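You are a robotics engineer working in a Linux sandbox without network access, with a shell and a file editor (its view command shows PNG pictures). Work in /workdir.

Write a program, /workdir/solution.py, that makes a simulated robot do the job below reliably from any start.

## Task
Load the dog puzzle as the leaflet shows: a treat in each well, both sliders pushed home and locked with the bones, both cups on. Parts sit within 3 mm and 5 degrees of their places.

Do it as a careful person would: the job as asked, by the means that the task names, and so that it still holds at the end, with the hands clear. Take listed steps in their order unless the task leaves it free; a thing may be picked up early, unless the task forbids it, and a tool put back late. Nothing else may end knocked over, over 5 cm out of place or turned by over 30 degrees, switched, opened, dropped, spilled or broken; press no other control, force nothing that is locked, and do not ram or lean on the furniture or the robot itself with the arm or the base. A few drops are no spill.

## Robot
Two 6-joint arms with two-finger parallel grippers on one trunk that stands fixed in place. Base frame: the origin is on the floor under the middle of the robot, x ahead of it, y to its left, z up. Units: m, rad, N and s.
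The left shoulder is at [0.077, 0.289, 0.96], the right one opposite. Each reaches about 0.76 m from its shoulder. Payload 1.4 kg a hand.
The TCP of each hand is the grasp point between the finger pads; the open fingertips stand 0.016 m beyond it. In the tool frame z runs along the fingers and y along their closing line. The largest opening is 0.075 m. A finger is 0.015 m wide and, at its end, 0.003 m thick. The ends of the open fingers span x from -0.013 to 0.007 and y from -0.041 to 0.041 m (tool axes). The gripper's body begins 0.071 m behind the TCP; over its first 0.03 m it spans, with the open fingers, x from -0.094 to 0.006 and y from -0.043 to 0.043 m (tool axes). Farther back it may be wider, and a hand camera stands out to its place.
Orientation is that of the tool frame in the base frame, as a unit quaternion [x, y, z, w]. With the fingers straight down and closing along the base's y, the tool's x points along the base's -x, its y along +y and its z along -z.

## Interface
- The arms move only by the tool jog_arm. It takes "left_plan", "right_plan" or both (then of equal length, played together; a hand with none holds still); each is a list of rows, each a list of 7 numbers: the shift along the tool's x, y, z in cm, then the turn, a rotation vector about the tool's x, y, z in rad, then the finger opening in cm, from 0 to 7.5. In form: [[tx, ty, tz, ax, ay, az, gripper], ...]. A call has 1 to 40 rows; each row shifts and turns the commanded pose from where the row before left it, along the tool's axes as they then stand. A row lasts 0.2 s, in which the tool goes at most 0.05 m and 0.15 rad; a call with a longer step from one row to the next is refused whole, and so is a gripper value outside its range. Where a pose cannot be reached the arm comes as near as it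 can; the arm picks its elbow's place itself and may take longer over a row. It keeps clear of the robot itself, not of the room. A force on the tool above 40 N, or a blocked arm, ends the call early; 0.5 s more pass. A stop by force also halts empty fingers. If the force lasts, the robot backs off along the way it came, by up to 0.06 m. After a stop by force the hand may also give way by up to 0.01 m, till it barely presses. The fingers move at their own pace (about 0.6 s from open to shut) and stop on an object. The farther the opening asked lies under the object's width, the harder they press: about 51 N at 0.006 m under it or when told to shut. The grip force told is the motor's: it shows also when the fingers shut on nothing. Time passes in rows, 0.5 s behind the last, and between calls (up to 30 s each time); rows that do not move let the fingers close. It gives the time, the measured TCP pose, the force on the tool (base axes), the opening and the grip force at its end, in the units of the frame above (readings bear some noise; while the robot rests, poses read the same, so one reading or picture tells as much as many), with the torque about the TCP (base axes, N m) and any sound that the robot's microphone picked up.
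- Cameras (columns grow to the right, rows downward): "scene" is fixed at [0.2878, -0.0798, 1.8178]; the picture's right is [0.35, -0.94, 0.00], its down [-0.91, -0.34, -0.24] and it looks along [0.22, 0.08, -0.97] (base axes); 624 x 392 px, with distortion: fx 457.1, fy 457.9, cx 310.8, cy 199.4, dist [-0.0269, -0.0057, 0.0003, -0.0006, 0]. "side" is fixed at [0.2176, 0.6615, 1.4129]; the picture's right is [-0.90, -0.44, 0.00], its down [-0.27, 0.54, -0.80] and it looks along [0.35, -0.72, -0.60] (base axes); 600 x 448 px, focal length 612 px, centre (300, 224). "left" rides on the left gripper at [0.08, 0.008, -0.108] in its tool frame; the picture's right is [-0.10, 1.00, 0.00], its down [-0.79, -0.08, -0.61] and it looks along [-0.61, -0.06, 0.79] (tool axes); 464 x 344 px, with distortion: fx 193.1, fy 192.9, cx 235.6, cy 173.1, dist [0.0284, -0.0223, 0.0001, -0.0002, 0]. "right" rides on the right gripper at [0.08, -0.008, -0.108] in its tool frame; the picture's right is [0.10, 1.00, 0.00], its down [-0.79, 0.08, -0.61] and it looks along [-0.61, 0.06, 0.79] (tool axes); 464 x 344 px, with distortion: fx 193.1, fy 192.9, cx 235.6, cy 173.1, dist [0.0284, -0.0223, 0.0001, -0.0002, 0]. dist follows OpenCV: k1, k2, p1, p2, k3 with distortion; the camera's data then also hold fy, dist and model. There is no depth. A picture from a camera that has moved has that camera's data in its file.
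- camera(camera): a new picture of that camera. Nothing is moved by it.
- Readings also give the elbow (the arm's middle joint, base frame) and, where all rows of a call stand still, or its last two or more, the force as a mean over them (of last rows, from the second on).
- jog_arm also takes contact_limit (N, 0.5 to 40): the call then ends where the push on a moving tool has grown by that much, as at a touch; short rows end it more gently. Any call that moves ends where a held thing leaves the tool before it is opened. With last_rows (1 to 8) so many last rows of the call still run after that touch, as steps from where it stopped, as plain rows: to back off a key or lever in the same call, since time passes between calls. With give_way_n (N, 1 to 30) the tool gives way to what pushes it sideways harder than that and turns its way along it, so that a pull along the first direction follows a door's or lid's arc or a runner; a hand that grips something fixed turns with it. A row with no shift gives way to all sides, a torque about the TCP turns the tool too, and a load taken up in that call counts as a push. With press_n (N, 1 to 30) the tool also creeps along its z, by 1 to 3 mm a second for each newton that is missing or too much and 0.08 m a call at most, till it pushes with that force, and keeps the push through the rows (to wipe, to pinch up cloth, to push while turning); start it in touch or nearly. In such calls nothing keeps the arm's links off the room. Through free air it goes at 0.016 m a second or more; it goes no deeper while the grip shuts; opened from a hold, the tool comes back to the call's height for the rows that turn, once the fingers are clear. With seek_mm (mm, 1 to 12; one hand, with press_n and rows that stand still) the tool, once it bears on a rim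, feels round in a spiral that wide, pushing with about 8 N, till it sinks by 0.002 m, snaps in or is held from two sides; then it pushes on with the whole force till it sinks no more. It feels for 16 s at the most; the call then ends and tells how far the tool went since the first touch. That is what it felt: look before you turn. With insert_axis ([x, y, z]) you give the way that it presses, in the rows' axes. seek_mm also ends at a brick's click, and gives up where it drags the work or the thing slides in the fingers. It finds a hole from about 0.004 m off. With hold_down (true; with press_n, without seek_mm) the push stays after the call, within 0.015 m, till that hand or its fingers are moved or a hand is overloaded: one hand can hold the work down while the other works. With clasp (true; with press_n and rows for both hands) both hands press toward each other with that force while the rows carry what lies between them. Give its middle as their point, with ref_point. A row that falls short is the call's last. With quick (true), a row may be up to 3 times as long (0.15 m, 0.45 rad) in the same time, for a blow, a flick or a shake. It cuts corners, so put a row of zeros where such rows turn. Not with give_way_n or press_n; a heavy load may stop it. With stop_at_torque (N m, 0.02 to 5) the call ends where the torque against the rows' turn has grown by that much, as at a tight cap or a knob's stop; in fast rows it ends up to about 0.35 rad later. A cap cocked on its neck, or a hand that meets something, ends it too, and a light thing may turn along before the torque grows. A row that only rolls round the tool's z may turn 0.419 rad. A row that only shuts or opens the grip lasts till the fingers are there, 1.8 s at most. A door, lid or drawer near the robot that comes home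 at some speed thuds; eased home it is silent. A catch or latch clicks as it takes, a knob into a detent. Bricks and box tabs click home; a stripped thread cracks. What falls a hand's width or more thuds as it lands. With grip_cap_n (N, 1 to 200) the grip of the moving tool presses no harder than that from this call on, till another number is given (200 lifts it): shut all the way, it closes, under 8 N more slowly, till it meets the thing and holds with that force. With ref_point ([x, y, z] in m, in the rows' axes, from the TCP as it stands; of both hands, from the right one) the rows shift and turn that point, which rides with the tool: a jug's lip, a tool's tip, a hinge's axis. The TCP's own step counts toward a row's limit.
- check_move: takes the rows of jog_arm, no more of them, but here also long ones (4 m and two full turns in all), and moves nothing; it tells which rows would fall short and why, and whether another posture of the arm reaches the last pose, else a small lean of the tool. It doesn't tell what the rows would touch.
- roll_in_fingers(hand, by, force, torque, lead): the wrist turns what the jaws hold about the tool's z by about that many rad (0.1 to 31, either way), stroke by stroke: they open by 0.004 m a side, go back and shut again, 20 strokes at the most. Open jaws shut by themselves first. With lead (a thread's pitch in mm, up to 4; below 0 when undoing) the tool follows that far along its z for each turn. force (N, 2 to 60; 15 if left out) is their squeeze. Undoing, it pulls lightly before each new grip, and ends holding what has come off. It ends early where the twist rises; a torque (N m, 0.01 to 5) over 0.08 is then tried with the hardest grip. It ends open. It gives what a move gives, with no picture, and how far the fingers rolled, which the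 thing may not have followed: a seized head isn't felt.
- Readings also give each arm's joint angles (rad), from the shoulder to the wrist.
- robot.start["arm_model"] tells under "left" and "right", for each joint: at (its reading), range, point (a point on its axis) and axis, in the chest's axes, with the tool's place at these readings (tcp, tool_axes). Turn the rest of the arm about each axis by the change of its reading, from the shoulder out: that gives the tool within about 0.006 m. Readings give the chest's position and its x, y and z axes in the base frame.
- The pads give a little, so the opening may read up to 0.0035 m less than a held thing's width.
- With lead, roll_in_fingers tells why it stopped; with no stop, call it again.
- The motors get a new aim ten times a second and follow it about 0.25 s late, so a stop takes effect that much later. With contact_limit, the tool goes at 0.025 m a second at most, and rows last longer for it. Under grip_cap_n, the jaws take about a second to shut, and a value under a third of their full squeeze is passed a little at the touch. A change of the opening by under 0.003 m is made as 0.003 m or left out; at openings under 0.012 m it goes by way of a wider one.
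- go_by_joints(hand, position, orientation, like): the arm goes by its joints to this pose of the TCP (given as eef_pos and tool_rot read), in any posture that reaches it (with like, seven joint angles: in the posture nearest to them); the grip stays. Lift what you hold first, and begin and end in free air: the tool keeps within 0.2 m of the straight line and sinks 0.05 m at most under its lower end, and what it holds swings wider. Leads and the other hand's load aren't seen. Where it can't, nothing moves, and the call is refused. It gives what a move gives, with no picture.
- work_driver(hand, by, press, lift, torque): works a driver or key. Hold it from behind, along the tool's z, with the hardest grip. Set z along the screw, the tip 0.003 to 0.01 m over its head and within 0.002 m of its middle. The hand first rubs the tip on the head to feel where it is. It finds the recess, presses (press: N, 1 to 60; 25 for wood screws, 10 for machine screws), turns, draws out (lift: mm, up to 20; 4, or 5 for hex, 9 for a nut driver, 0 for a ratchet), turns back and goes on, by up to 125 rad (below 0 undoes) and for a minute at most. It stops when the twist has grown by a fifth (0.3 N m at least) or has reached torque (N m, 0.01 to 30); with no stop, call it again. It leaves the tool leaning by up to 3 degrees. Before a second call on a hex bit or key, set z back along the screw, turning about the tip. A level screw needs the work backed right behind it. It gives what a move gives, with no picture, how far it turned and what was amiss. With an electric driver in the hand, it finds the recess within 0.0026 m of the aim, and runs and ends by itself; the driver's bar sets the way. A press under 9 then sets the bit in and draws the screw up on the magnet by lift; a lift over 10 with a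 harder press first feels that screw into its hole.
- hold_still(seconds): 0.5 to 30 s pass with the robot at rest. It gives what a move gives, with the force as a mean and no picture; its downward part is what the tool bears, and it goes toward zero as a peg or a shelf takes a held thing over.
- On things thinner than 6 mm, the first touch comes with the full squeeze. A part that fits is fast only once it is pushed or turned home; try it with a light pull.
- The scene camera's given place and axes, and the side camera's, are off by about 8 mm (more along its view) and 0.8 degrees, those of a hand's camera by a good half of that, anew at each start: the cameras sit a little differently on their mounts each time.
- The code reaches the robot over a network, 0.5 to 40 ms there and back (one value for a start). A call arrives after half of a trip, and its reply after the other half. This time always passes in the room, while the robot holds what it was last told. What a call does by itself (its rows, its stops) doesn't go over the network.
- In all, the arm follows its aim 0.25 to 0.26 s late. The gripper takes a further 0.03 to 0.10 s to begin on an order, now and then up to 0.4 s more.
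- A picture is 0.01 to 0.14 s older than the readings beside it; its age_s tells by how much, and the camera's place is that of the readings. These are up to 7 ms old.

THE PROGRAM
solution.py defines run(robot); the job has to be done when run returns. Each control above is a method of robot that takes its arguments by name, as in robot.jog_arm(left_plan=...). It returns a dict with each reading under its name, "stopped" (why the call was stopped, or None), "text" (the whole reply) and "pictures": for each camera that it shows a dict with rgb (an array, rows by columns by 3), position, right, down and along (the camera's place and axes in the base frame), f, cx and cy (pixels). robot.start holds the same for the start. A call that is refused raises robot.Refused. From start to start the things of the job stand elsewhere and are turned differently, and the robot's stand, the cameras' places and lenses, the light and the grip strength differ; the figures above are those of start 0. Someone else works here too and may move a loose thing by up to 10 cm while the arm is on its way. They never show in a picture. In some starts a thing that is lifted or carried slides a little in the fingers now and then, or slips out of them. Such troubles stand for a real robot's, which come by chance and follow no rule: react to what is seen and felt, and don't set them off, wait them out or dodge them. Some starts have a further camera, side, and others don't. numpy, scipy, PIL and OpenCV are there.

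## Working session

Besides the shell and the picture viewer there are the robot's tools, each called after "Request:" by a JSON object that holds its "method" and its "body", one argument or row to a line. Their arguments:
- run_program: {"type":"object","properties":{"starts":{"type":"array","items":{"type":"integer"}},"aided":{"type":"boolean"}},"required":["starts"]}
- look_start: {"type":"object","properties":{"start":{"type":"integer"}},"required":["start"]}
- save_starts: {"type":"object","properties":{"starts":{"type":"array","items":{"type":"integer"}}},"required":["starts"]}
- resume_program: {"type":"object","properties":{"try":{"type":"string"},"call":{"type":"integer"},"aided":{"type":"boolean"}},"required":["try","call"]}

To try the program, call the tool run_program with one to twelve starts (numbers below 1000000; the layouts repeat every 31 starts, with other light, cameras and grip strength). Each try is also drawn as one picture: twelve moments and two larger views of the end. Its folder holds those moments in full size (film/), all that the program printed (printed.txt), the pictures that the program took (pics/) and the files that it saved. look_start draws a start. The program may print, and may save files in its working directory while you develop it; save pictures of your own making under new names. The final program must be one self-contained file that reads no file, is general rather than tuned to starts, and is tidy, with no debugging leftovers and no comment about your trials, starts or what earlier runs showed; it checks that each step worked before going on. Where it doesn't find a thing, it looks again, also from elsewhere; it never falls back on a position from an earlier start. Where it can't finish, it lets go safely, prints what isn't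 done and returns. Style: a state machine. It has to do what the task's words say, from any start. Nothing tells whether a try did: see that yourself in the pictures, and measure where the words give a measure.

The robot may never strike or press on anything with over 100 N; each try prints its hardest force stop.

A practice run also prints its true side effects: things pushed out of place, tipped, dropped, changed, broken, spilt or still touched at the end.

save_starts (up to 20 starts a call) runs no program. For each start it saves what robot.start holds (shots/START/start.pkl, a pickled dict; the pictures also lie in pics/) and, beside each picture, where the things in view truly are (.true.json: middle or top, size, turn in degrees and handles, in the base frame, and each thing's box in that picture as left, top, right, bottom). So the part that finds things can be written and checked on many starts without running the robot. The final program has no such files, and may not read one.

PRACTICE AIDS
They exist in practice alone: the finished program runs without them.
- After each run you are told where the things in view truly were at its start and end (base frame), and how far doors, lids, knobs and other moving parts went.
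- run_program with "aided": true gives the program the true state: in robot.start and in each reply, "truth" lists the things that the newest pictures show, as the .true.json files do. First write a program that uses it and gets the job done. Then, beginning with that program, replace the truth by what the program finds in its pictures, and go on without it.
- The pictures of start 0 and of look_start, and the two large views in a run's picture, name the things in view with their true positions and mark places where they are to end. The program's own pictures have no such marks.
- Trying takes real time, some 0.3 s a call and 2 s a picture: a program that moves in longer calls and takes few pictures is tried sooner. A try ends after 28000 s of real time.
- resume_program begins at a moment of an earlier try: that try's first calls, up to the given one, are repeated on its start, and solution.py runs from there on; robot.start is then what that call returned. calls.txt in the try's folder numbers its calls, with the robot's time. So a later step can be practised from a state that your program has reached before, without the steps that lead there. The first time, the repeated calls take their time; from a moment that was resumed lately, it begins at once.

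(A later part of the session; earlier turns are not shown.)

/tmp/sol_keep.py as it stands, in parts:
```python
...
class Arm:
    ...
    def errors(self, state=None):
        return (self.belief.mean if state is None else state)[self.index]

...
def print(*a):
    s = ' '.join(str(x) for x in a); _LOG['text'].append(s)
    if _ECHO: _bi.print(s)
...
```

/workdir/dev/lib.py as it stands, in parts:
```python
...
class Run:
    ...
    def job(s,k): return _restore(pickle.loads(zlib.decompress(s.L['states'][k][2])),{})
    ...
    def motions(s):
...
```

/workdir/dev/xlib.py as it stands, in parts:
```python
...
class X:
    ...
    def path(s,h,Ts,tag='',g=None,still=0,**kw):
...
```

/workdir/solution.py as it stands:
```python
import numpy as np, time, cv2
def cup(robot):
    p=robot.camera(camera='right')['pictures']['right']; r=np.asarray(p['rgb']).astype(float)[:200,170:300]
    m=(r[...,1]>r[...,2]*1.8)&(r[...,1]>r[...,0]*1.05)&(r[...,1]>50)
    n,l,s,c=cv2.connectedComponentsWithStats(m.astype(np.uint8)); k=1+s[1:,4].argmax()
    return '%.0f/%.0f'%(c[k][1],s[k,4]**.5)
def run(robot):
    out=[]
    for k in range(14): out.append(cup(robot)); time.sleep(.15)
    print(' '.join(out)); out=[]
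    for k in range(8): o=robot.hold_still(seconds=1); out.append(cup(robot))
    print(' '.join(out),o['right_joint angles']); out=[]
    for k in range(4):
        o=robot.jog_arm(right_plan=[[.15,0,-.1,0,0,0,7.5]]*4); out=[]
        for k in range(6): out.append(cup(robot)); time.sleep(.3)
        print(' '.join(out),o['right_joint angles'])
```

Request:
{"method": "resume_program", "body": {
  "try": "014_start20",
  "call": 460,
  "aided": true
}}

```text
start 20: the program ran to its end; ended at 1055 s after 58 calls; force stops 0; side effects: none; picture: runs/016_start20/film.png
truly, at the start (base frame, m): dog puzzle board middle [0.484, 0.184, 0.757], turned -77.0 degrees; liver treat middle [0.481, -0.052, 0.75], turned -90.0 degrees; liver treat middle [0.481, -0.104, 0.75], turned -90.0 degrees; liver treat middle [0.481, -0.156, 0.75], turned -90.0 degrees; liver treat middle [0.484, -0.235, 0.75], turned 175.0 degrees; puzzle slider middle [0.55, -0.041, 0.757], turned -120.0 degrees; puzzle cup middle [0.621, -0.07, 0.766], turned -90.0 degrees; locking bone middle [0.537, -0.13, 0.765], turned -90.0 degrees; puzzle slider middle [0.549, -0.198, 0.757], turned -90.0 degrees; puzzle cup middle [0.724, -0.202, 0.762], turned 94.0 degrees; locking bone middle [0.61, -0.13, 0.765], turned -90.0 degrees; puzzle parts tray middle [0.555, -0.13, 0.746], turned -90.0 degrees
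truly, at the end (base frame, m): dog puzzle board middle [0.484, 0.184, 0.757], turned -77.0 degrees; liver treat middle [0.416, 0.259, 0.766], turned 62.0 degrees; liver treat middle [0.457, 0.087, 0.766], turned -36.0 degrees; puzzle slider middle [0.554, 0.084, 0.777], turned -77.0 degrees; puzzle cup middle [0.621, -0.07, 0.766], turned -90.0 degrees; locking bone middle [0.512, 0.266, 0.77], turned 103.0 degrees; puzzle slider middle [0.503, 0.305, 0.777], turned 103.0 degrees; puzzle cup middle [0.724, -0.202, 0.762], turned 94.0 degrees; locking bone middle [0.545, 0.123, 0.77], turned 103.0 degrees; puzzle parts tray middle [0.555, -0.13, 0.746], turned -90.0 degrees; dog puzzle leaflet middle [0.809, 0.081, 0.873], turned -95.0 degrees; mill crank middle [0.855, -0.335, 0.907], turned -90.0 degrees; mill hopper middle [0.855, -0.375, 0.85], turned -90.0 degrees; small yellow t-shirt middle [0.615, 0.543, 0.773], its own corners (two of the hem, then the upper outer ends) [[0.612, 0.472, 0.742], [0.612, 0.529, 0.741], [0.705, 0.57, 0.741], [0.53, 0.482, 0.745]], the middle of its top edge [0.618, 0.633, 0.741], 21% lying open; spice mill body middle [0.854, -0.375, 0.826], turned -90.0 degrees; knurled setting ring middle [0.855, -0.375, 0.884], turned -90.0 degrees
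136/54 128/55 125/55 114/56 105/57 99/57 99/57 99/57 99/57 99/57 99/57 99/57 99/57 99/57
98/57 98/57 98/58 97/58 97/58 97/58 96/58 96/58 [0.414, 1.08, 0.0, 0.75, 0.661, 1.464, -0.25]
103/57 103/57 103/57 103/57 103/57 103/57 [0.412, 1.047, 0.0, 0.826, 0.632, 1.463, -0.25]
105/56 105/56 105/55 105/56 105/56 105/55 [0.412, 1.002, 0.0, 0.908, 0.592, 1.464, -0.25]
109/54 109/54 109/54 109/54 109/54 109/54 [0.408, 0.967, 0.0, 0.983, 0.553, 1.463, -0.25]
114/52 114/52 114/52 114/52 114/52 114/52 [0.407, 0.927, 0.0, 1.058, 0.518, 1.463, -0.25]
```

```bash
cd /workdir/dev && cp /tmp/sol_keep.py ../solution.py; cat > z15.py <<'E'
from lib import *
import re
rows=[]
for d in sorted(glob.glob('/workdir/runs/01[34]_*')):
    R=Run(os.path.basename(d)); M={m[0]:m for m in R.motions()}; c0=R.L['states'][3][0]
    j=R.job(len(R.L['states'])-1); off=[int(a.errors()[0,3]*1000) for a in j.arms]; print(os.path.basename(d),off,end='; ')
    for l in open(d+'/log.txt'):
        m=re.match(r'    pic (\d+) board \d+ \S+ jump (\S+)deg (\S+)mm',l)
        if not m: continue
        i=int(m[1])
        if i<c0 or i-1 not in M: continue
        _,h,A,q0,q1,o=M[i-1]; v=np.diff(A,axis=0)[-10:]/.2
        rows.append((os.path.basename(d),i,h[0],float(m[2]),float(m[3]),q1,v[np.abs(v).argmax(0),range(6)],len(A),A[-1]-q1))
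print(); print(len(rows),np.percentile([r[3] for r in rows],[50,90,99]),np.percentile([r[4] for r in rows],[50,90,99]))
for r in rows:
    if r[3]>.9: print(r[:5],r[5],'v',r[6],r[7],(r[8]*1000).round())
E
python3 z15.py | cut -c1-700
```

```text
013_start0 [-12, 72]; 013_start14 [-50, 12]; 013_start15 [74, 32]; 013_start3 [54, -50]; 013_start5 [-12, 45]; 013_start6 [-71, 11]; 013_start7 [7, -42]; 013_start9 [-45, 33]; 014_start10 [40, 78]; 014_start11 [-90, -18]; 014_start12 [1, 19]; 014_start13 [23, 22]; 014_start16 [23, -22]; 014_start17 [50, 14]; 014_start18 [42, -17]; 014_start19 [-24, 26]; 014_start20 [25, 194]; 014_start21 [30, 10]; 014_start22 [-22, 6]; 014_start8 [37, 88]; 
1657 [0.13 0.26 0.47] [0.6 1.2 3.4]
('013_start14', 227, 'l', 4.6, 22.6) [-0.07  0.98  1.07  0.84  0.03 -0.12] v [ 0.   -0.09 -0.13  0.22 -0.    0.  ] 9 [  1. -64. -32. -20.  18.   4.]
('013_start14', 230, 'l', 1.54, 8.6) [-0.17  1.15  0.73  1.13 -0.08 -0.22] v [-0.2   0.21 -0.48  0.3  -0.18 -0.18] 11 [-24. -52. -22.   3.  52. -17.]
('013_start14', 233, 'l', 1.66, 6.8) [-0.18  1.17  0.69  1.17 -0.07 -0.22] v [ 0.05 -0.26  0.51 -0.43 -0.14  0.05] 11 [-21. -78.   3.  -7.  33.  -3.]
('014_start13', 86, 'l', 4.07, 20.7) [-0.54  1.4   0.39  1.47 -0.07  0.04] v [-0.    0.26 -0.28  0.13 -0.   -0.01] 23 [ -5. 118. -37.  68.   5.  -2.]
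```

```bash
cd /workdir && ls src dev runs | head -120 && wc -l src/*.py
```

```text
dev:
a1.py
a2.py
a3.py
a4.py
a5.py
a6.py
a7.py
a8.py
a9.py
b1.py
b2.py
b3.py
b4.py
b5.py
b6.py
ba.py
c1.py
d1.py
d2.py
d3.py
devtail.py
e1.py
e2.py
e3.py
ed.py
h1.py
h2.py
k1.py
kin.py
lg.sh
lib.py
m1.py
m2.py
m3.py
m4.py
m5.py
mkset.py
old
p1.py
s.py
set.pkl
sum.sh
t1.py
t_slot.py
tr.py
vis.py
xlib.py
z1.py
z10.py
z11.py
z12.py
z13.py
z14.py
z15.py
z2.py
z3.py
z4.py
z5.py
z6.py
z7.py
z8.py
z9.py

runs:
003_start8
004_start8
005_start15
005_start8
005_start9
006_start8
007_start8
008_start27
008_start4
009_start27
009_start4
010_start1
010_start2
010_start27
010_start4
011_start1
011_start2
011_start27
011_start4
012_start2
013_start0
013_start14
013_start15
013_start3
013_start5
013_start6
013_start7
013_start9
014_start10
014_start11
014_start12
014_start13
014_start16
014_start17
014_start18
014_start19
014_start20
014_start21
014_start22
014_start8
015_start20
016_start20

src:
10_geometry.py
20_shapes.py
30_picture.py
40_finders.py
50_arm.py
60_world.py
70_plan.py
80_job.py
  126 src/10_geometry.py
  233 src/20_shapes.py
  176 src/30_picture.py
  136 src/40_finders.py
  277 src/50_arm.py
  204 src/60_world.py
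  216 src/70_plan.py
  504 src/80_job.py
 1872 total
```

```bash
cd /workdir && cat src/10_geometry.py src/20_shapes.py src/30_picture.py
```

```text
from collections import Counter
from contextlib import suppress
from dataclasses import dataclass
from enum import Enum, auto

import cv2
import numpy as np
from numpy.linalg import inv, norm
from scipy.spatial import ConvexHull
from scipy.spatial.transform import Rotation

MM = 0.001
DEG = np.pi / 180
UP = np.array([0.0, 0.0, 1.0])
TABLE_Z = 0.740


# ---------------------------------------------------------------- geometry

def rot(vector):
    return cv2.Rodrigues(np.array(vector, float))[0]


def rotvec(matrix):
    return Rotation.from_matrix(matrix).as_rotvec()


def about(axis, angle):
    """Rotations about the x, y or z axis (0, 1, 2), one for each angle."""
    out = np.zeros(np.shape(angle) + (3, 3))
    a, b = (axis + 1) % 3, (axis + 2) % 3
    out[..., axis, axis] = 1
    out[..., a, a] = out[..., b, b] = np.cos(angle)
    out[..., b, a], out[..., a, b] = np.sin(angle), -np.sin(angle)
    return out


def pose(matrix=np.eye(3), place=(0, 0, 0)):
    out = np.zeros(np.shape(matrix)[:-2] + (4, 4))
    out[..., :3, :3], out[..., :3, 3], out[..., 3, 3] = matrix, place, 1
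    return out


def shift(*place):
    return pose(place=np.ravel(place))


def flat(x, y, z, yaw=0.0):
    return pose(rot([0, 0, yaw]), (x, y, z))


def from_twist(twist):
    """A pose from (rotation vector, shift)."""
    return pose(rot(twist[:3]), twist[3:])


def to_twist(frame):
    return np.r_[rotvec(frame[:3, :3]), frame[:3, 3]]


def raised(frame, height):
    return shift(0, 0, height) @ frame


def between(start, end, share):
    turn = rotvec(end[:3, :3] @ start[:3, :3].T)
    return pose(rot(share * turn) @ start[:3, :3], start[:3, 3] + share * (end - start)[:3, 3])


def apart(a, b):
    """The distance and the angle between two poses."""
    return norm((a - b)[:3, 3]), norm(rotvec(a[:3, :3].T @ b[:3, :3]))


def carry(frame, points):
    return np.asarray(points) @ frame[:3, :3].T + frame[:3, 3]


def squared(matrix):
    """The rotation nearest to a rounded matrix."""
    u, _, v = np.linalg.svd(matrix)
    return u @ v


def unit(vectors):
    return vectors / np.maximum(norm(vectors, axis=-1, keepdims=True), 1e-12)


def yaw_of(frame):
    return np.arctan2(frame[1, 0], frame[0, 0])


def tilt_of(frame):
    return np.arccos(np.clip(frame[2, 2], -1, 1))


def wrap(angle, period=2 * np.pi):
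    return (angle + period / 2) % period - period / 2


def ramp(value, low, high):
    return np.clip((value - low) / (high - low), 0, 1)


def box_distance(points, half, corner=0.0):
    """Signed distance in the plane from a centred rectangle with round corners."""
    return prism_distance(*(np.abs(points[..., k]) - half[k] + corner for k in (0, 1))) - corner


def prism_distance(beside, above):
    """Signed distance from an upright prism, given those from its walls and from its top."""
    return np.sqrt(np.maximum(beside, 0) ** 2 + np.maximum(above, 0) ** 2) + np.minimum(np.maximum(beside, above), 0)


def inside_hull(planes, points, margin=0.0):
    return (points @ planes[:, :-1].T + planes[:, -1]).max(-1) < margin


def hides(planes, eye, points, margin=0.0):
    """Whether a convex body, given by its planes, lies between the eye and each point."""
    at_eye = planes[:, :3] @ eye + planes[:, 3] - margin
    rate = (points - eye) @ planes[:, :3].T
    cut = -at_eye / np.where(np.abs(rate) < 1e-12, 1e-12, rate)
    enter = np.where(rate < 0, cut, 0).max(1)
    leave = np.where(rate >= 0, cut, 1).min(1)
    return np.maximum(enter, 0) < np.minimum(leave, 1)


# ---------------------------------------------------------------- shapes (written in mm)

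def arc(radius, z, x=0.0, y=0.0, count=32, start=0.0, end=2 * np.pi, stretch=1.0):
    """Points along a level arc, each followed by its outward direction."""
    turn = start + (np.arange(count) + 0.5) / count * (end - start)
    points = np.c_[x + radius * np.cos(turn), y + stretch * radius * np.sin(turn), np.full(count, z)]
    return np.c_[points * MM, unit(np.c_[np.cos(turn), np.sin(turn) / stretch, np.zeros(count)])]


def line(a, b, z, count):
    """Points along a level line, each followed by the direction to the line's right."""
    share = (np.arange(count)[:, None] + 1) / (count + 1)
    points = np.c_[np.multiply(a, 1 - share) + np.multiply(b, share), np.full(count, z)]
    return np.c_[points * MM, np.tile(unit(np.array([b[1] - a[1], a[0] - b[0], 0.0])), (count, 1))]


def mirrored(rows, axes="x"):
    for axis in axes:
        signs = np.ones(rows.shape[1])
        signs[["xy".index(axis), 3 + "xy".index(axis)]] = -1
        rows = np.vstack([rows, rows * signs])
    return rows


def turned(*profile, x=0.0, y=0.0, count=32):
    """The corners of a round body with the given (radius, height) profile."""
    return np.vstack([arc(radius, z, x, y, count)[:, :3] for radius, z in profile])


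def block(xs, ys, zs):
    return np.array([[x, y, z] for x in xs for y in ys for z in zs]) * MM


def planes_of(corners):
    return np.unique(ConvexHull(corners).equations.round(6), axis=0)


def chroma(rgb):
    """Red against green, yellow against blue, and the brightness."""
    light = rgb.mean(-1)
    red, green, blue = np.moveaxis(rgb, -1, 0)
    return (red - green) / (light + 20), ((red + green) / 2 - blue) / (light + 20), light


def like_board(rgb):
    a, b, _ = chroma(rgb)
    return ramp(-a, 0.08, 0.18) * ramp(-b, -0.18, -0.05)


def like_wood(rgb):
    a, b, _ = chroma(rgb)
    return ramp(a, 0.07, 0.12) * ramp(2.6 * a - b, -0.05, 0.05)


def like_metal(rgb):
    a, b, _ = chroma(rgb)
    return ramp(-np.abs(a), -0.16, -0.1) * ramp(-np.abs(b), -0.32, -0.22)


def like_cup(rgb):
    a, b, _ = chroma(rgb)
    return ramp(-a, -0.06, 0.04) * ramp(b, 0.18, 0.32)


def like_slider(rgb):
    a, b, light = chroma(rgb)
    return np.maximum(ramp(a * (light + 20), 35, 60), ramp(a, 0.45, 0.65)) * ramp(b, 0.2, 0.35)


def like_treat(rgb):
    a, b, light = chroma(rgb)
    shade = 1 - 0.7 * ramp(-light, -45, -15)
    return ramp(a, 0.04 * shade, 0.14 * shade) * ramp(b, -0.05, 0.08 * shade)


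def like_bone(rgb):
    a, b, light = chroma(rgb)
    return ramp(-np.abs(a - 0.02), -0.2, -0.11) * ramp(-np.abs(b - 0.08), -0.36, -0.24) * ramp(light, 35, 70)


class Kind:
    """A kind of part. Its frame stands on its foot, z up, x along its length."""

    def __init__(self, name, like, pieces, face, rims, period, colour_weight):
        self.name, self.like, self.pieces = name, like, pieces
        self.face = face                        # the level outline by which it is searched for
        self.rims = np.vstack([face, *rims])    # all level edges that show from above
        self.period = period                    # the turn after which it looks the same; 0: round
        self.colour_weight = colour_weight
        self.planes = [planes_of(piece) for piece in pieces]
        self.corners = np.vstack(pieces)
        self.height = self.corners[:, 2].max()
        self.radius = norm(self.corners[:, :2], axis=1).max()
        self.foot = pieces[0][:, 1].max()       # half the width of what it stands on


QUARTERS = [(1, 1), (1, -1), (-1, 1), (-1, -1)]

TREAT = Kind("treat", like_treat, [turned((9.3, 0), (11.3, 2), (11.3, 11.8))],
             arc(11.2, 11.6, count=48), [], 0, 0.0)
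SLIDER = Kind("slider", like_slider,
              [np.vstack([turned((5, 0), (5, 5.5), x=20.55 * i, y=16.75 * j, count=12) for i, j in QUARTERS]),
               turned((8.3, 5.5), (8.3, 26))],
              mirrored(np.vstack([line((25.55, 0), (25.55, 16.75), 5.5, 12), line((20.55, 21.75), (0, 21.75), 5.5, 14),
                                  arc(5, 5.5, 20.55, 16.75, 4, 0, np.pi / 2)]), "xy"),
              [arc(8.25, 26)], np.pi, 0.5)
BONE = Kind("bone", like_bone,
            [turned((8, 0), (10, 2.3), (10, 30)), block((-16, 16), (-7, 7), (30, 42))]
            + [turned((6.5, 30), (6.5, 42), x=16 * i, y=5.5 * j, count=16) for i, j in QUARTERS],
            mirrored(np.vstack([line((9.5, 7), (0, 7), 42, 6), arc(6.5, 42, 16, 5.5, 16, -0.8, 2.7)]), "xy"),
            [], np.pi, 0.15)
CUP = Kind("cup", like_cup,
           [turned((25, 0), (26.2, 1.5), (26.2, 15), (23.3, 23.7), (9.1, 31), count=48), turned((9.2, 31), (9.2, 44.9))],
           arc(23.3, 23.7, count=64), [arc(9.2, 44.9)], 0, 0.7)
KNOB_RADIUS = 8.3 * MM
KINDS = [CUP, SLIDER, BONE, TREAT]

# The board's frame lies in the middle of its top, x along its length, the channels towards +y.
BOARD_HALF = np.array([150.1, 95.3]) * MM
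BOARD_HEIGHT = 34 * MM
CHANNEL_Y, CHANNEL_FLOOR = 46.0, -10.0
ENTRY_X, LIP_X, END_X = 26.2, 84.9, 138.3
ENTRY_HALF, LIP_HALF = 22.65, 17.75
HOLE_X, HOLE_RADIUS, HOLE_FLOOR = 73.5, 10.25, -25.0
WELL_X, WELL_RADIUS, WELL_FLOOR = 112.0, 16.7, -25.0
SEAT_X, SEAT_Y, SEAT_RADIUS, SEAT_FLOOR = 87.9, -48.2, 27.0, -6.2
CUP_WELL_RADIUS, CUP_WELL_FLOOR = 17.8, -14.0
TRAY_HALF = np.array([115.0, 125.0]) * MM
TRAY_FLOOR, TRAY_RIM = 4 * MM, 12 * MM
OUTER, RECESS, PAINT = range(3)


def board_edges():
    """Rows of: point, direction to the darker or outer side, sort of edge."""
    low, high = CHANNEL_Y - ENTRY_HALF, CHANNEL_Y + ENTRY_HALF
    near, far = CHANNEL_Y - LIP_HALF, CHANNEL_Y + LIP_HALF
    inward = np.array([1, 1, 1, -1, -1, -1])
    sorts = {
        OUTER: [line((133.2, 95.3), (0, 95.3), 0, 30), line((0, -95.3), (133.2, -95.3), 0, 30),
                line((150.1, -78.4), (150.1, 78.4), 0, 36), arc(16.9, 0, 133.2, 78.4, 5, 0, np.pi / 2),
                arc(16.9, 0, 133.2, -78.4, 5, -np.pi / 2, 0)],
        RECESS: [line((ENTRY_X, high), (LIP_X, high), 0, 20), line((LIP_X, low), (ENTRY_X, low), 0, 20),
                 line((LIP_X, far), (END_X, far), 0, 20), line((END_X, near), (LIP_X, near), 0, 20),
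                 line((ENTRY_X, low), (ENTRY_X, high), 0, 16), line((END_X, far), (END_X, near), 0, 13),
                 arc(HOLE_RADIUS, CHANNEL_FLOOR, HOLE_X, CHANNEL_Y, 24) * inward,
                 arc(WELL_RADIUS, CHANNEL_FLOOR, WELL_X, CHANNEL_Y, 32) * inward,
                 arc(SEAT_RADIUS, 0, SEAT_X, SEAT_Y, 60) * inward,
                 arc(CUP_WELL_RADIUS, SEAT_FLOOR, SEAT_X, SEAT_Y, 36) * inward],
        PAINT: [arc(11.3, 0, 0, -42.95, 14, -np.pi / 2, np.pi / 2, stretch=0.81),
                arc(4.5, 0, 5.5, -21.95, 14, stretch=1.33), arc(4.5, 0, 14.6, -30.85, 14, stretch=1.33)]}
    return mirrored(np.vstack([np.c_[rows, np.full(len(rows), sort)] for sort in sorts for rows in sorts[sort]]))


BOARD_EDGES = board_edges()


def recesses(points):
    """The board's recesses from the shallowest on, each as its signed distance in the plane and its floor."""
    x, y = np.abs(points[..., 0]) / MM, points[..., 1] / MM
    entry, lips = (prism_distance(np.maximum(ENTRY_X - x, x - end), np.abs(y - CHANNEL_Y) - half)
                   for end, half in ((LIP_X, ENTRY_HALF), (END_X, LIP_HALF)))
    seat, hole, well = (np.hypot(x - a, y - b) for a, b in ((SEAT_X, SEAT_Y), (HOLE_X, CHANNEL_Y), (WELL_X, CHANNEL_Y)))
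    rows = [(seat - SEAT_RADIUS, SEAT_FLOOR), (np.minimum(entry, lips), CHANNEL_FLOOR),
            (seat - CUP_WELL_RADIUS, CUP_WELL_FLOOR), (np.minimum(hole - HOLE_RADIUS, well - WELL_RADIUS), WELL_FLOOR)]
    return [(distance * MM, floor * MM) for distance, floor in rows]


def board_height(points, radius=0.0):
    """The height at which a disc would rest at each place."""
    height = np.where(box_distance(points, BOARD_HALF, 17 * MM) > radius, -BOARD_HEIGHT, 0.0)
    for distance, floor in recesses(points):
        height = np.where(distance < -radius, floor, height)
    return height


def board_distance(points):
    beside, z = box_distance(points, BOARD_HALF, 17 * MM), points[..., 2]
    nearest = np.inf
    for distance, floor in recesses(points)[::-1]:
        nearest = np.minimum(nearest, prism_distance(beside, z - floor))
        beside = np.maximum(beside, -distance)
    return np.minimum(nearest, prism_distance(beside, z))


def board_hides(eye, points):
    hidden = points[:, 2] < board_height(points, -1.5 * MM) - 1.5 * MM
    for level in np.array([0, SEAT_FLOOR, CHANNEL_FLOOR]) * MM:
        crossing = points + (eye - points) * (level - points[:, 2:]) / (eye[2] - points[:, 2:])
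        hidden |= (points[:, 2] < level - 1 * MM) & (board_height(crossing, 0.7 * MM) >= level)
    return hidden


# The hand, in the tool's frame.
WIDE_OPEN = 75 * MM
PAD = np.array([-2.5, 0, 9.5]) * MM          # the middle of the fingertips
DOWNWARD = np.diag([-1.0, 1.0, -1.0])


def hand_pieces(opening):
    """Convex bodies that cover the fingers and the gripper at this opening."""
    gap = opening / MM / 2
    sections = [block((-8, 5), (gap, gap + 3.2), (16,)), block((-24, 4), (gap, gap + 8.5), (-6,)),
                block((-46, 4), (gap, gap + 20), (-31,)), block((-62, 4), (gap, gap + 33), (-58,))]
    finger = [np.vstack(pair) for pair in zip(sections, sections[1:])]
    rack = block((-72, 6), (-gap - 33, gap + 33), (-58, -71))
    body = block((-94, 8), (-62, 62), (-71, -110))
    return finger + [piece * (1, -1, 1) for piece in finger] + [rack, body]


def hand_points(opening):
    """Points on the fingers, the gripper and its camera."""
    rod = block((0, 78), (-14, 14), (-108, -124))
    camera = block((-13, 13), (-22, 22), (1, -25)) @ about(1, -37.7 * DEG).T + np.array([80, 0, -108]) * MM
    points = []
    for corners in [*hand_pieces(opening), rod, camera]:
        lattice = np.stack(np.meshgrid(*[np.linspace(0, 1, 4)] * 3), -1).reshape(-1, 1, 3)
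        lattice = lattice[(lattice % 1 == 0).any(-1).ravel()]
        points.append(np.prod(1 - np.abs(lattice - block(*[(0, 1)] * 3) / MM), -1) @ corners)
    return np.vstack(points)


def finger_outline(opening):
    """The fingertips' outline as the hand's camera sees it: points, tangents, outward directions."""
    corners = np.array([[-36.2, 1.05, -20.6], [-8.4, 0.55, 15.4], [4.2, 0.55, 15.4],
                        [4.2, 3.3, 15.4], [1.7, 9.1, -6.6], [1.7, 19.0, -30.6]]) * MM
    rows = []
    for k, (count, away) in enumerate([(14, (0, -1, 0)), (4, (0, -1, 0)), (2, UP), (10, (0, 1, 0)), (14, (0, 1, 0))]):
        for point in np.linspace(corners[k], corners[k + 1], count + 2)[1:-1]:
            rows.append([point + (0, opening / 2, 0), unit(corners[k + 1] - corners[k]), away])
    rows = np.array(rows)
    return np.concatenate([rows, rows * (1, -1, 1)]).transpose(1, 0, 2)


# ---------------------------------------------------------------- pictures

LIKELY, SURE = 0.22, 0.5        # merits of a fit


class Picture:
    """One picture with its lens. Poses called `seen` are given in the camera's frame."""

    def __init__(self, data):
        self.data = data
        self.rgb = cv2.GaussianBlur(np.asarray(data["rgb"], np.float32), (0, 0), 0.6)
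        self.size = np.array(self.rgb.shape[1::-1])
        self.focal = np.array([data["f"], data.get("fy", data["f"])])
        self.centre = np.array([data["cx"], data["cy"]])
        self.dist = np.array(data.get("dist", np.zeros(5)), float)
        axes = np.c_[data["right"], data["down"], data["along"]]
        self.told = pose(squared(axes), data["position"])
        self.camera = self.told
        self.blockers = []          # the gripper's pieces, as planes
        self.board = None           # the board's pose, where it may hide things

    def project(self, points):
        xy = points[..., :2] / np.maximum(points[..., 2:], 0.005)
        x, y = xy[..., 0], xy[..., 1]
        k1, k2, p1, p2, k3 = self.dist
        r2 = np.minimum(x * x + y * y, 2.6)
        radial = 1 + r2 * (k1 + r2 * (k2 + r2 * k3))
        bent = np.stack([x * radial + 2 * p1 * x * y + p2 * (r2 + 2 * x * x),
                         y * radial + 2 * p2 * x * y + p1 * (r2 + 2 * y * y)], -1)
        return bent * self.focal + self.centre

    def sample(self, pixels, image=None):
        pixels = np.asarray(pixels, np.float32)
        return cv2.remap(self.rgb if image is None else image, pixels[..., 0], pixels[..., 1],
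                         cv2.INTER_CUBIC, borderMode=cv2.BORDER_REPLICATE)

    def shows(self, points, others=()):
        """Which points (camera frame) lie in the picture, behind neither the gripper nor other bodies."""
        pixels = self.project(points)
        good = (points[:, 2] > 0.03) & (pixels > 3).all(1) & (pixels < self.size - 4).all(1)
        for planes in [*self.blockers, *others]:
            good[good] = ~hides(planes, np.zeros(3), points[good], 1.0 * MM)
        if self.board is not None:
            local = inv(self.board) @ self.camera
            good[good] = ~board_hides(local[:3, 3], carry(local, points[good]))
        return good

    def from_above(self, middle, half, z, cell):
        """The picture laid on the level plane at height z: colours, what is valid, and the places."""
        xs, ys = (np.arange(-round(h / cell), round(h / cell) + 1) * cell + m for m, h in zip(middle, half))
        places = np.stack(np.meshgrid(xs, ys, [z]), -1)[:, :, 0]
        points = carry(inv(self.camera), places)
        coarse = points[::3, ::3]
        valid = self.shows(coarse.reshape(-1, 3)).reshape(coarse.shape[:2])
        valid = cv2.erode(valid.astype(np.uint8), np.ones((2, 2))).repeat(3, 0).repeat(3, 1)
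        return self.sample(self.project(points)), valid[:len(ys), :len(xs)] > 0, places

    def clarity(self, pixels, normals):
        """How plainly the picture has edges across these normals: near 1 on a real outline, near 0 on a pattern."""
        steps = np.stack([normals, -normals, normals[:, ::-1] * (1, -1), normals[:, ::-1] * (-1, 1)], 1)
        level = np.log(np.maximum(self.sample(pixels[:, None] + steps), 0) + 15)
        across, along = (((level[:, k] - level[:, k + 1]) ** 2).sum(-1) for k in (0, 2))
        return float(np.mean((across - along) / (across + along + 0.12 ** 2)))

    def find_edges(self, pixels, normals, reach, judge):
        """Look along each normal for the best edge; give its place and whether there is one.

        judge(inner, outer, step) rates the colours on the two sides of each possible edge.
        """
        along = np.arange(-reach - 2, reach + 2.01, 0.5)
        colours = self.sample(pixels[:, None] + normals[:, None] * along[:, None])
        step = colours[:, 5:-3] - colours[:, 3:-5]
        strength, fitness = judge(colours[:, :-8], colours[:, 8:], step)
        peak = np.zeros(strength.shape, bool)
        peak[:, 1:-1] = (strength[:, 1:-1] >= strength[:, 2:]) & (strength[:, 1:-1] > strength[:, :-2])
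        along = along[4:-4]
        score = np.sqrt(np.maximum(strength, 0)) * fitness * peak * np.exp(-0.7 * (along / reach) ** 2)
        rows, best = np.arange(len(pixels)), np.clip(score.argmax(1), 1, len(along) - 2)
        before, at, after = (strength[rows, best + k] for k in (-1, 0, 1))
        offset = along[best] + 0.25 * np.clip((before - after) / np.minimum(before - 2 * at + after, -1e-6), -1, 1)
        return pixels + normals * offset[:, None], (score[rows, best] > 0.5) & (at > 2.5)


@dataclass
class Fit:
    seen: np.ndarray
    agree: int = 0              # edge points that lie on the model
    share: float = 0.0          # their share of the points that should show
    clarity: float = 0.0
    anchor: np.ndarray = None   # the frame in which the information is given
    information: np.ndarray = None

    @property
    def merit(self):
        return self.share * self.clarity if self.agree >= 14 else 0.0


def best_fit(fits):
    """The best of some fits, which are made only till one is beyond doubt."""
    best = next(fits)
    while best.merit < SURE and (fit := next(fits, None)):
        best = max(best, fit, key=lambda fit: fit.merit)
    return best


def fit_edges(picture, seen, outline, reaches, sigma, anchor=None, prior=None):
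    """Move a model till its outline lies on the picture's edges.

    outline(seen) gives model points, their normals in the picture and a judge for find_edges.
    The pose stays near `prior` by `sigma` (3 turns, 3 shifts) in the frame `anchor`.
    """
    prior = seen if prior is None else prior
    anchor = prior if anchor is None else anchor
    base = inv(anchor) @ prior
    twist = to_twist(inv(anchor) @ seen @ inv(base))
    stiffness = np.diag(1 / np.square(sigma))
    for reach in reaches:
        points, all_normals, judge = outline(seen)
        if len(points) < 8:
            return Fit(seen)
        edges, found = picture.find_edges(picture.project(carry(seen, points)), all_normals, reach, judge)
        local, edges, normals = carry(base, points[found]), edges[found], all_normals[found]
        for _ in range(4):
            arms = local @ rot(twist[:3]).T
            placed = carry(anchor, arms + twist[3:])
            pixels = picture.project(placed)
            miss = ((pixels - edges) * normals).sum(1)
            slope = np.stack([((picture.project(placed + 1e-6 * axis) - pixels) * normals).sum(1)
                              for axis in anchor[:3, :3].T], 1) / 1e-6
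            jacobian = np.c_[np.cross(arms, slope), slope]
            weight = 1 / (1 + (miss / (0.4 * reach)) ** 2) ** 2 / (0.4 * reach) ** 2
            information = jacobian.T @ (jacobian * weight[:, None])
            change = -np.linalg.solve(information + stiffness, jacobian.T @ (weight * miss) + stiffness @ twist)
            twist = np.r_[rotvec(rot(change[:3]) @ rot(twist[:3])), twist[3:] + change[3:]]
        seen = anchor @ from_twist(twist) @ base
    agree = int((np.abs(miss) < 0.8).sum())
    clarity = picture.clarity(picture.project(carry(seen, points)), all_normals)
    return Fit(seen, agree, agree / len(points), clarity, anchor, information)


def outward(picture, seen, points, tangents, away):
    """Normals in the picture of model edges, pointing to the side of `away`."""
    pixels = picture.project(carry(seen, points))
    run = picture.project(carry(seen, points + 1e-4 * tangents)) - pixels
    normals = unit(np.c_[run[:, 1], -run[:, 0]])
    side = ((picture.project(carry(seen, points + 1e-4 * away)) - pixels) * normals).sum(1)
    return normals * np.where(side < 0, -1, 1)[:, None]


def silhouette(picture, seen, pieces, others=(), spacing=1.5):
    """Model points on the outer outline of a body of convex pieces, with their normals."""
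    hulls = []
    for piece in pieces:
        pixels = picture.project(carry(seen, piece))
        order = cv2.convexHull(pixels.astype(np.float32), returnPoints=False).ravel()
        order = np.r_[order, order[0]]
        sides = np.diff(pixels[order], axis=0)
        normals = unit(np.c_[sides[:, 1], -sides[:, 0]])
        lines = np.c_[normals, -(normals * pixels[order[:-1]]).sum(1)]
        length = np.r_[0, np.cumsum(norm(sides, axis=1))]
        at = np.linspace(0, length[-1], int(np.clip(length[-1] / spacing, 4, 400)), endpoint=False)
        side = np.searchsorted(length, at, "right") - 1
        share = ((at - length[side]) / (length[side + 1] - length[side]))[:, None]
        hulls.append((piece[order[side]] * (1 - share) + piece[order[side + 1]] * share, normals[side], lines))
    kept = []
    for points, normals, own in hulls:
        beyond = picture.project(carry(seen, points)) + normals
        free = picture.shows(carry(seen, points), others)
        for _, _, lines in hulls:
            if lines is not own:
                free &= ~inside_hull(lines, beyond, 0.3)
        kept.append(np.c_[points, normals][free])
    kept = np.vstack(kept)
    return kept[:, :3], kept[:, 3:]
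```

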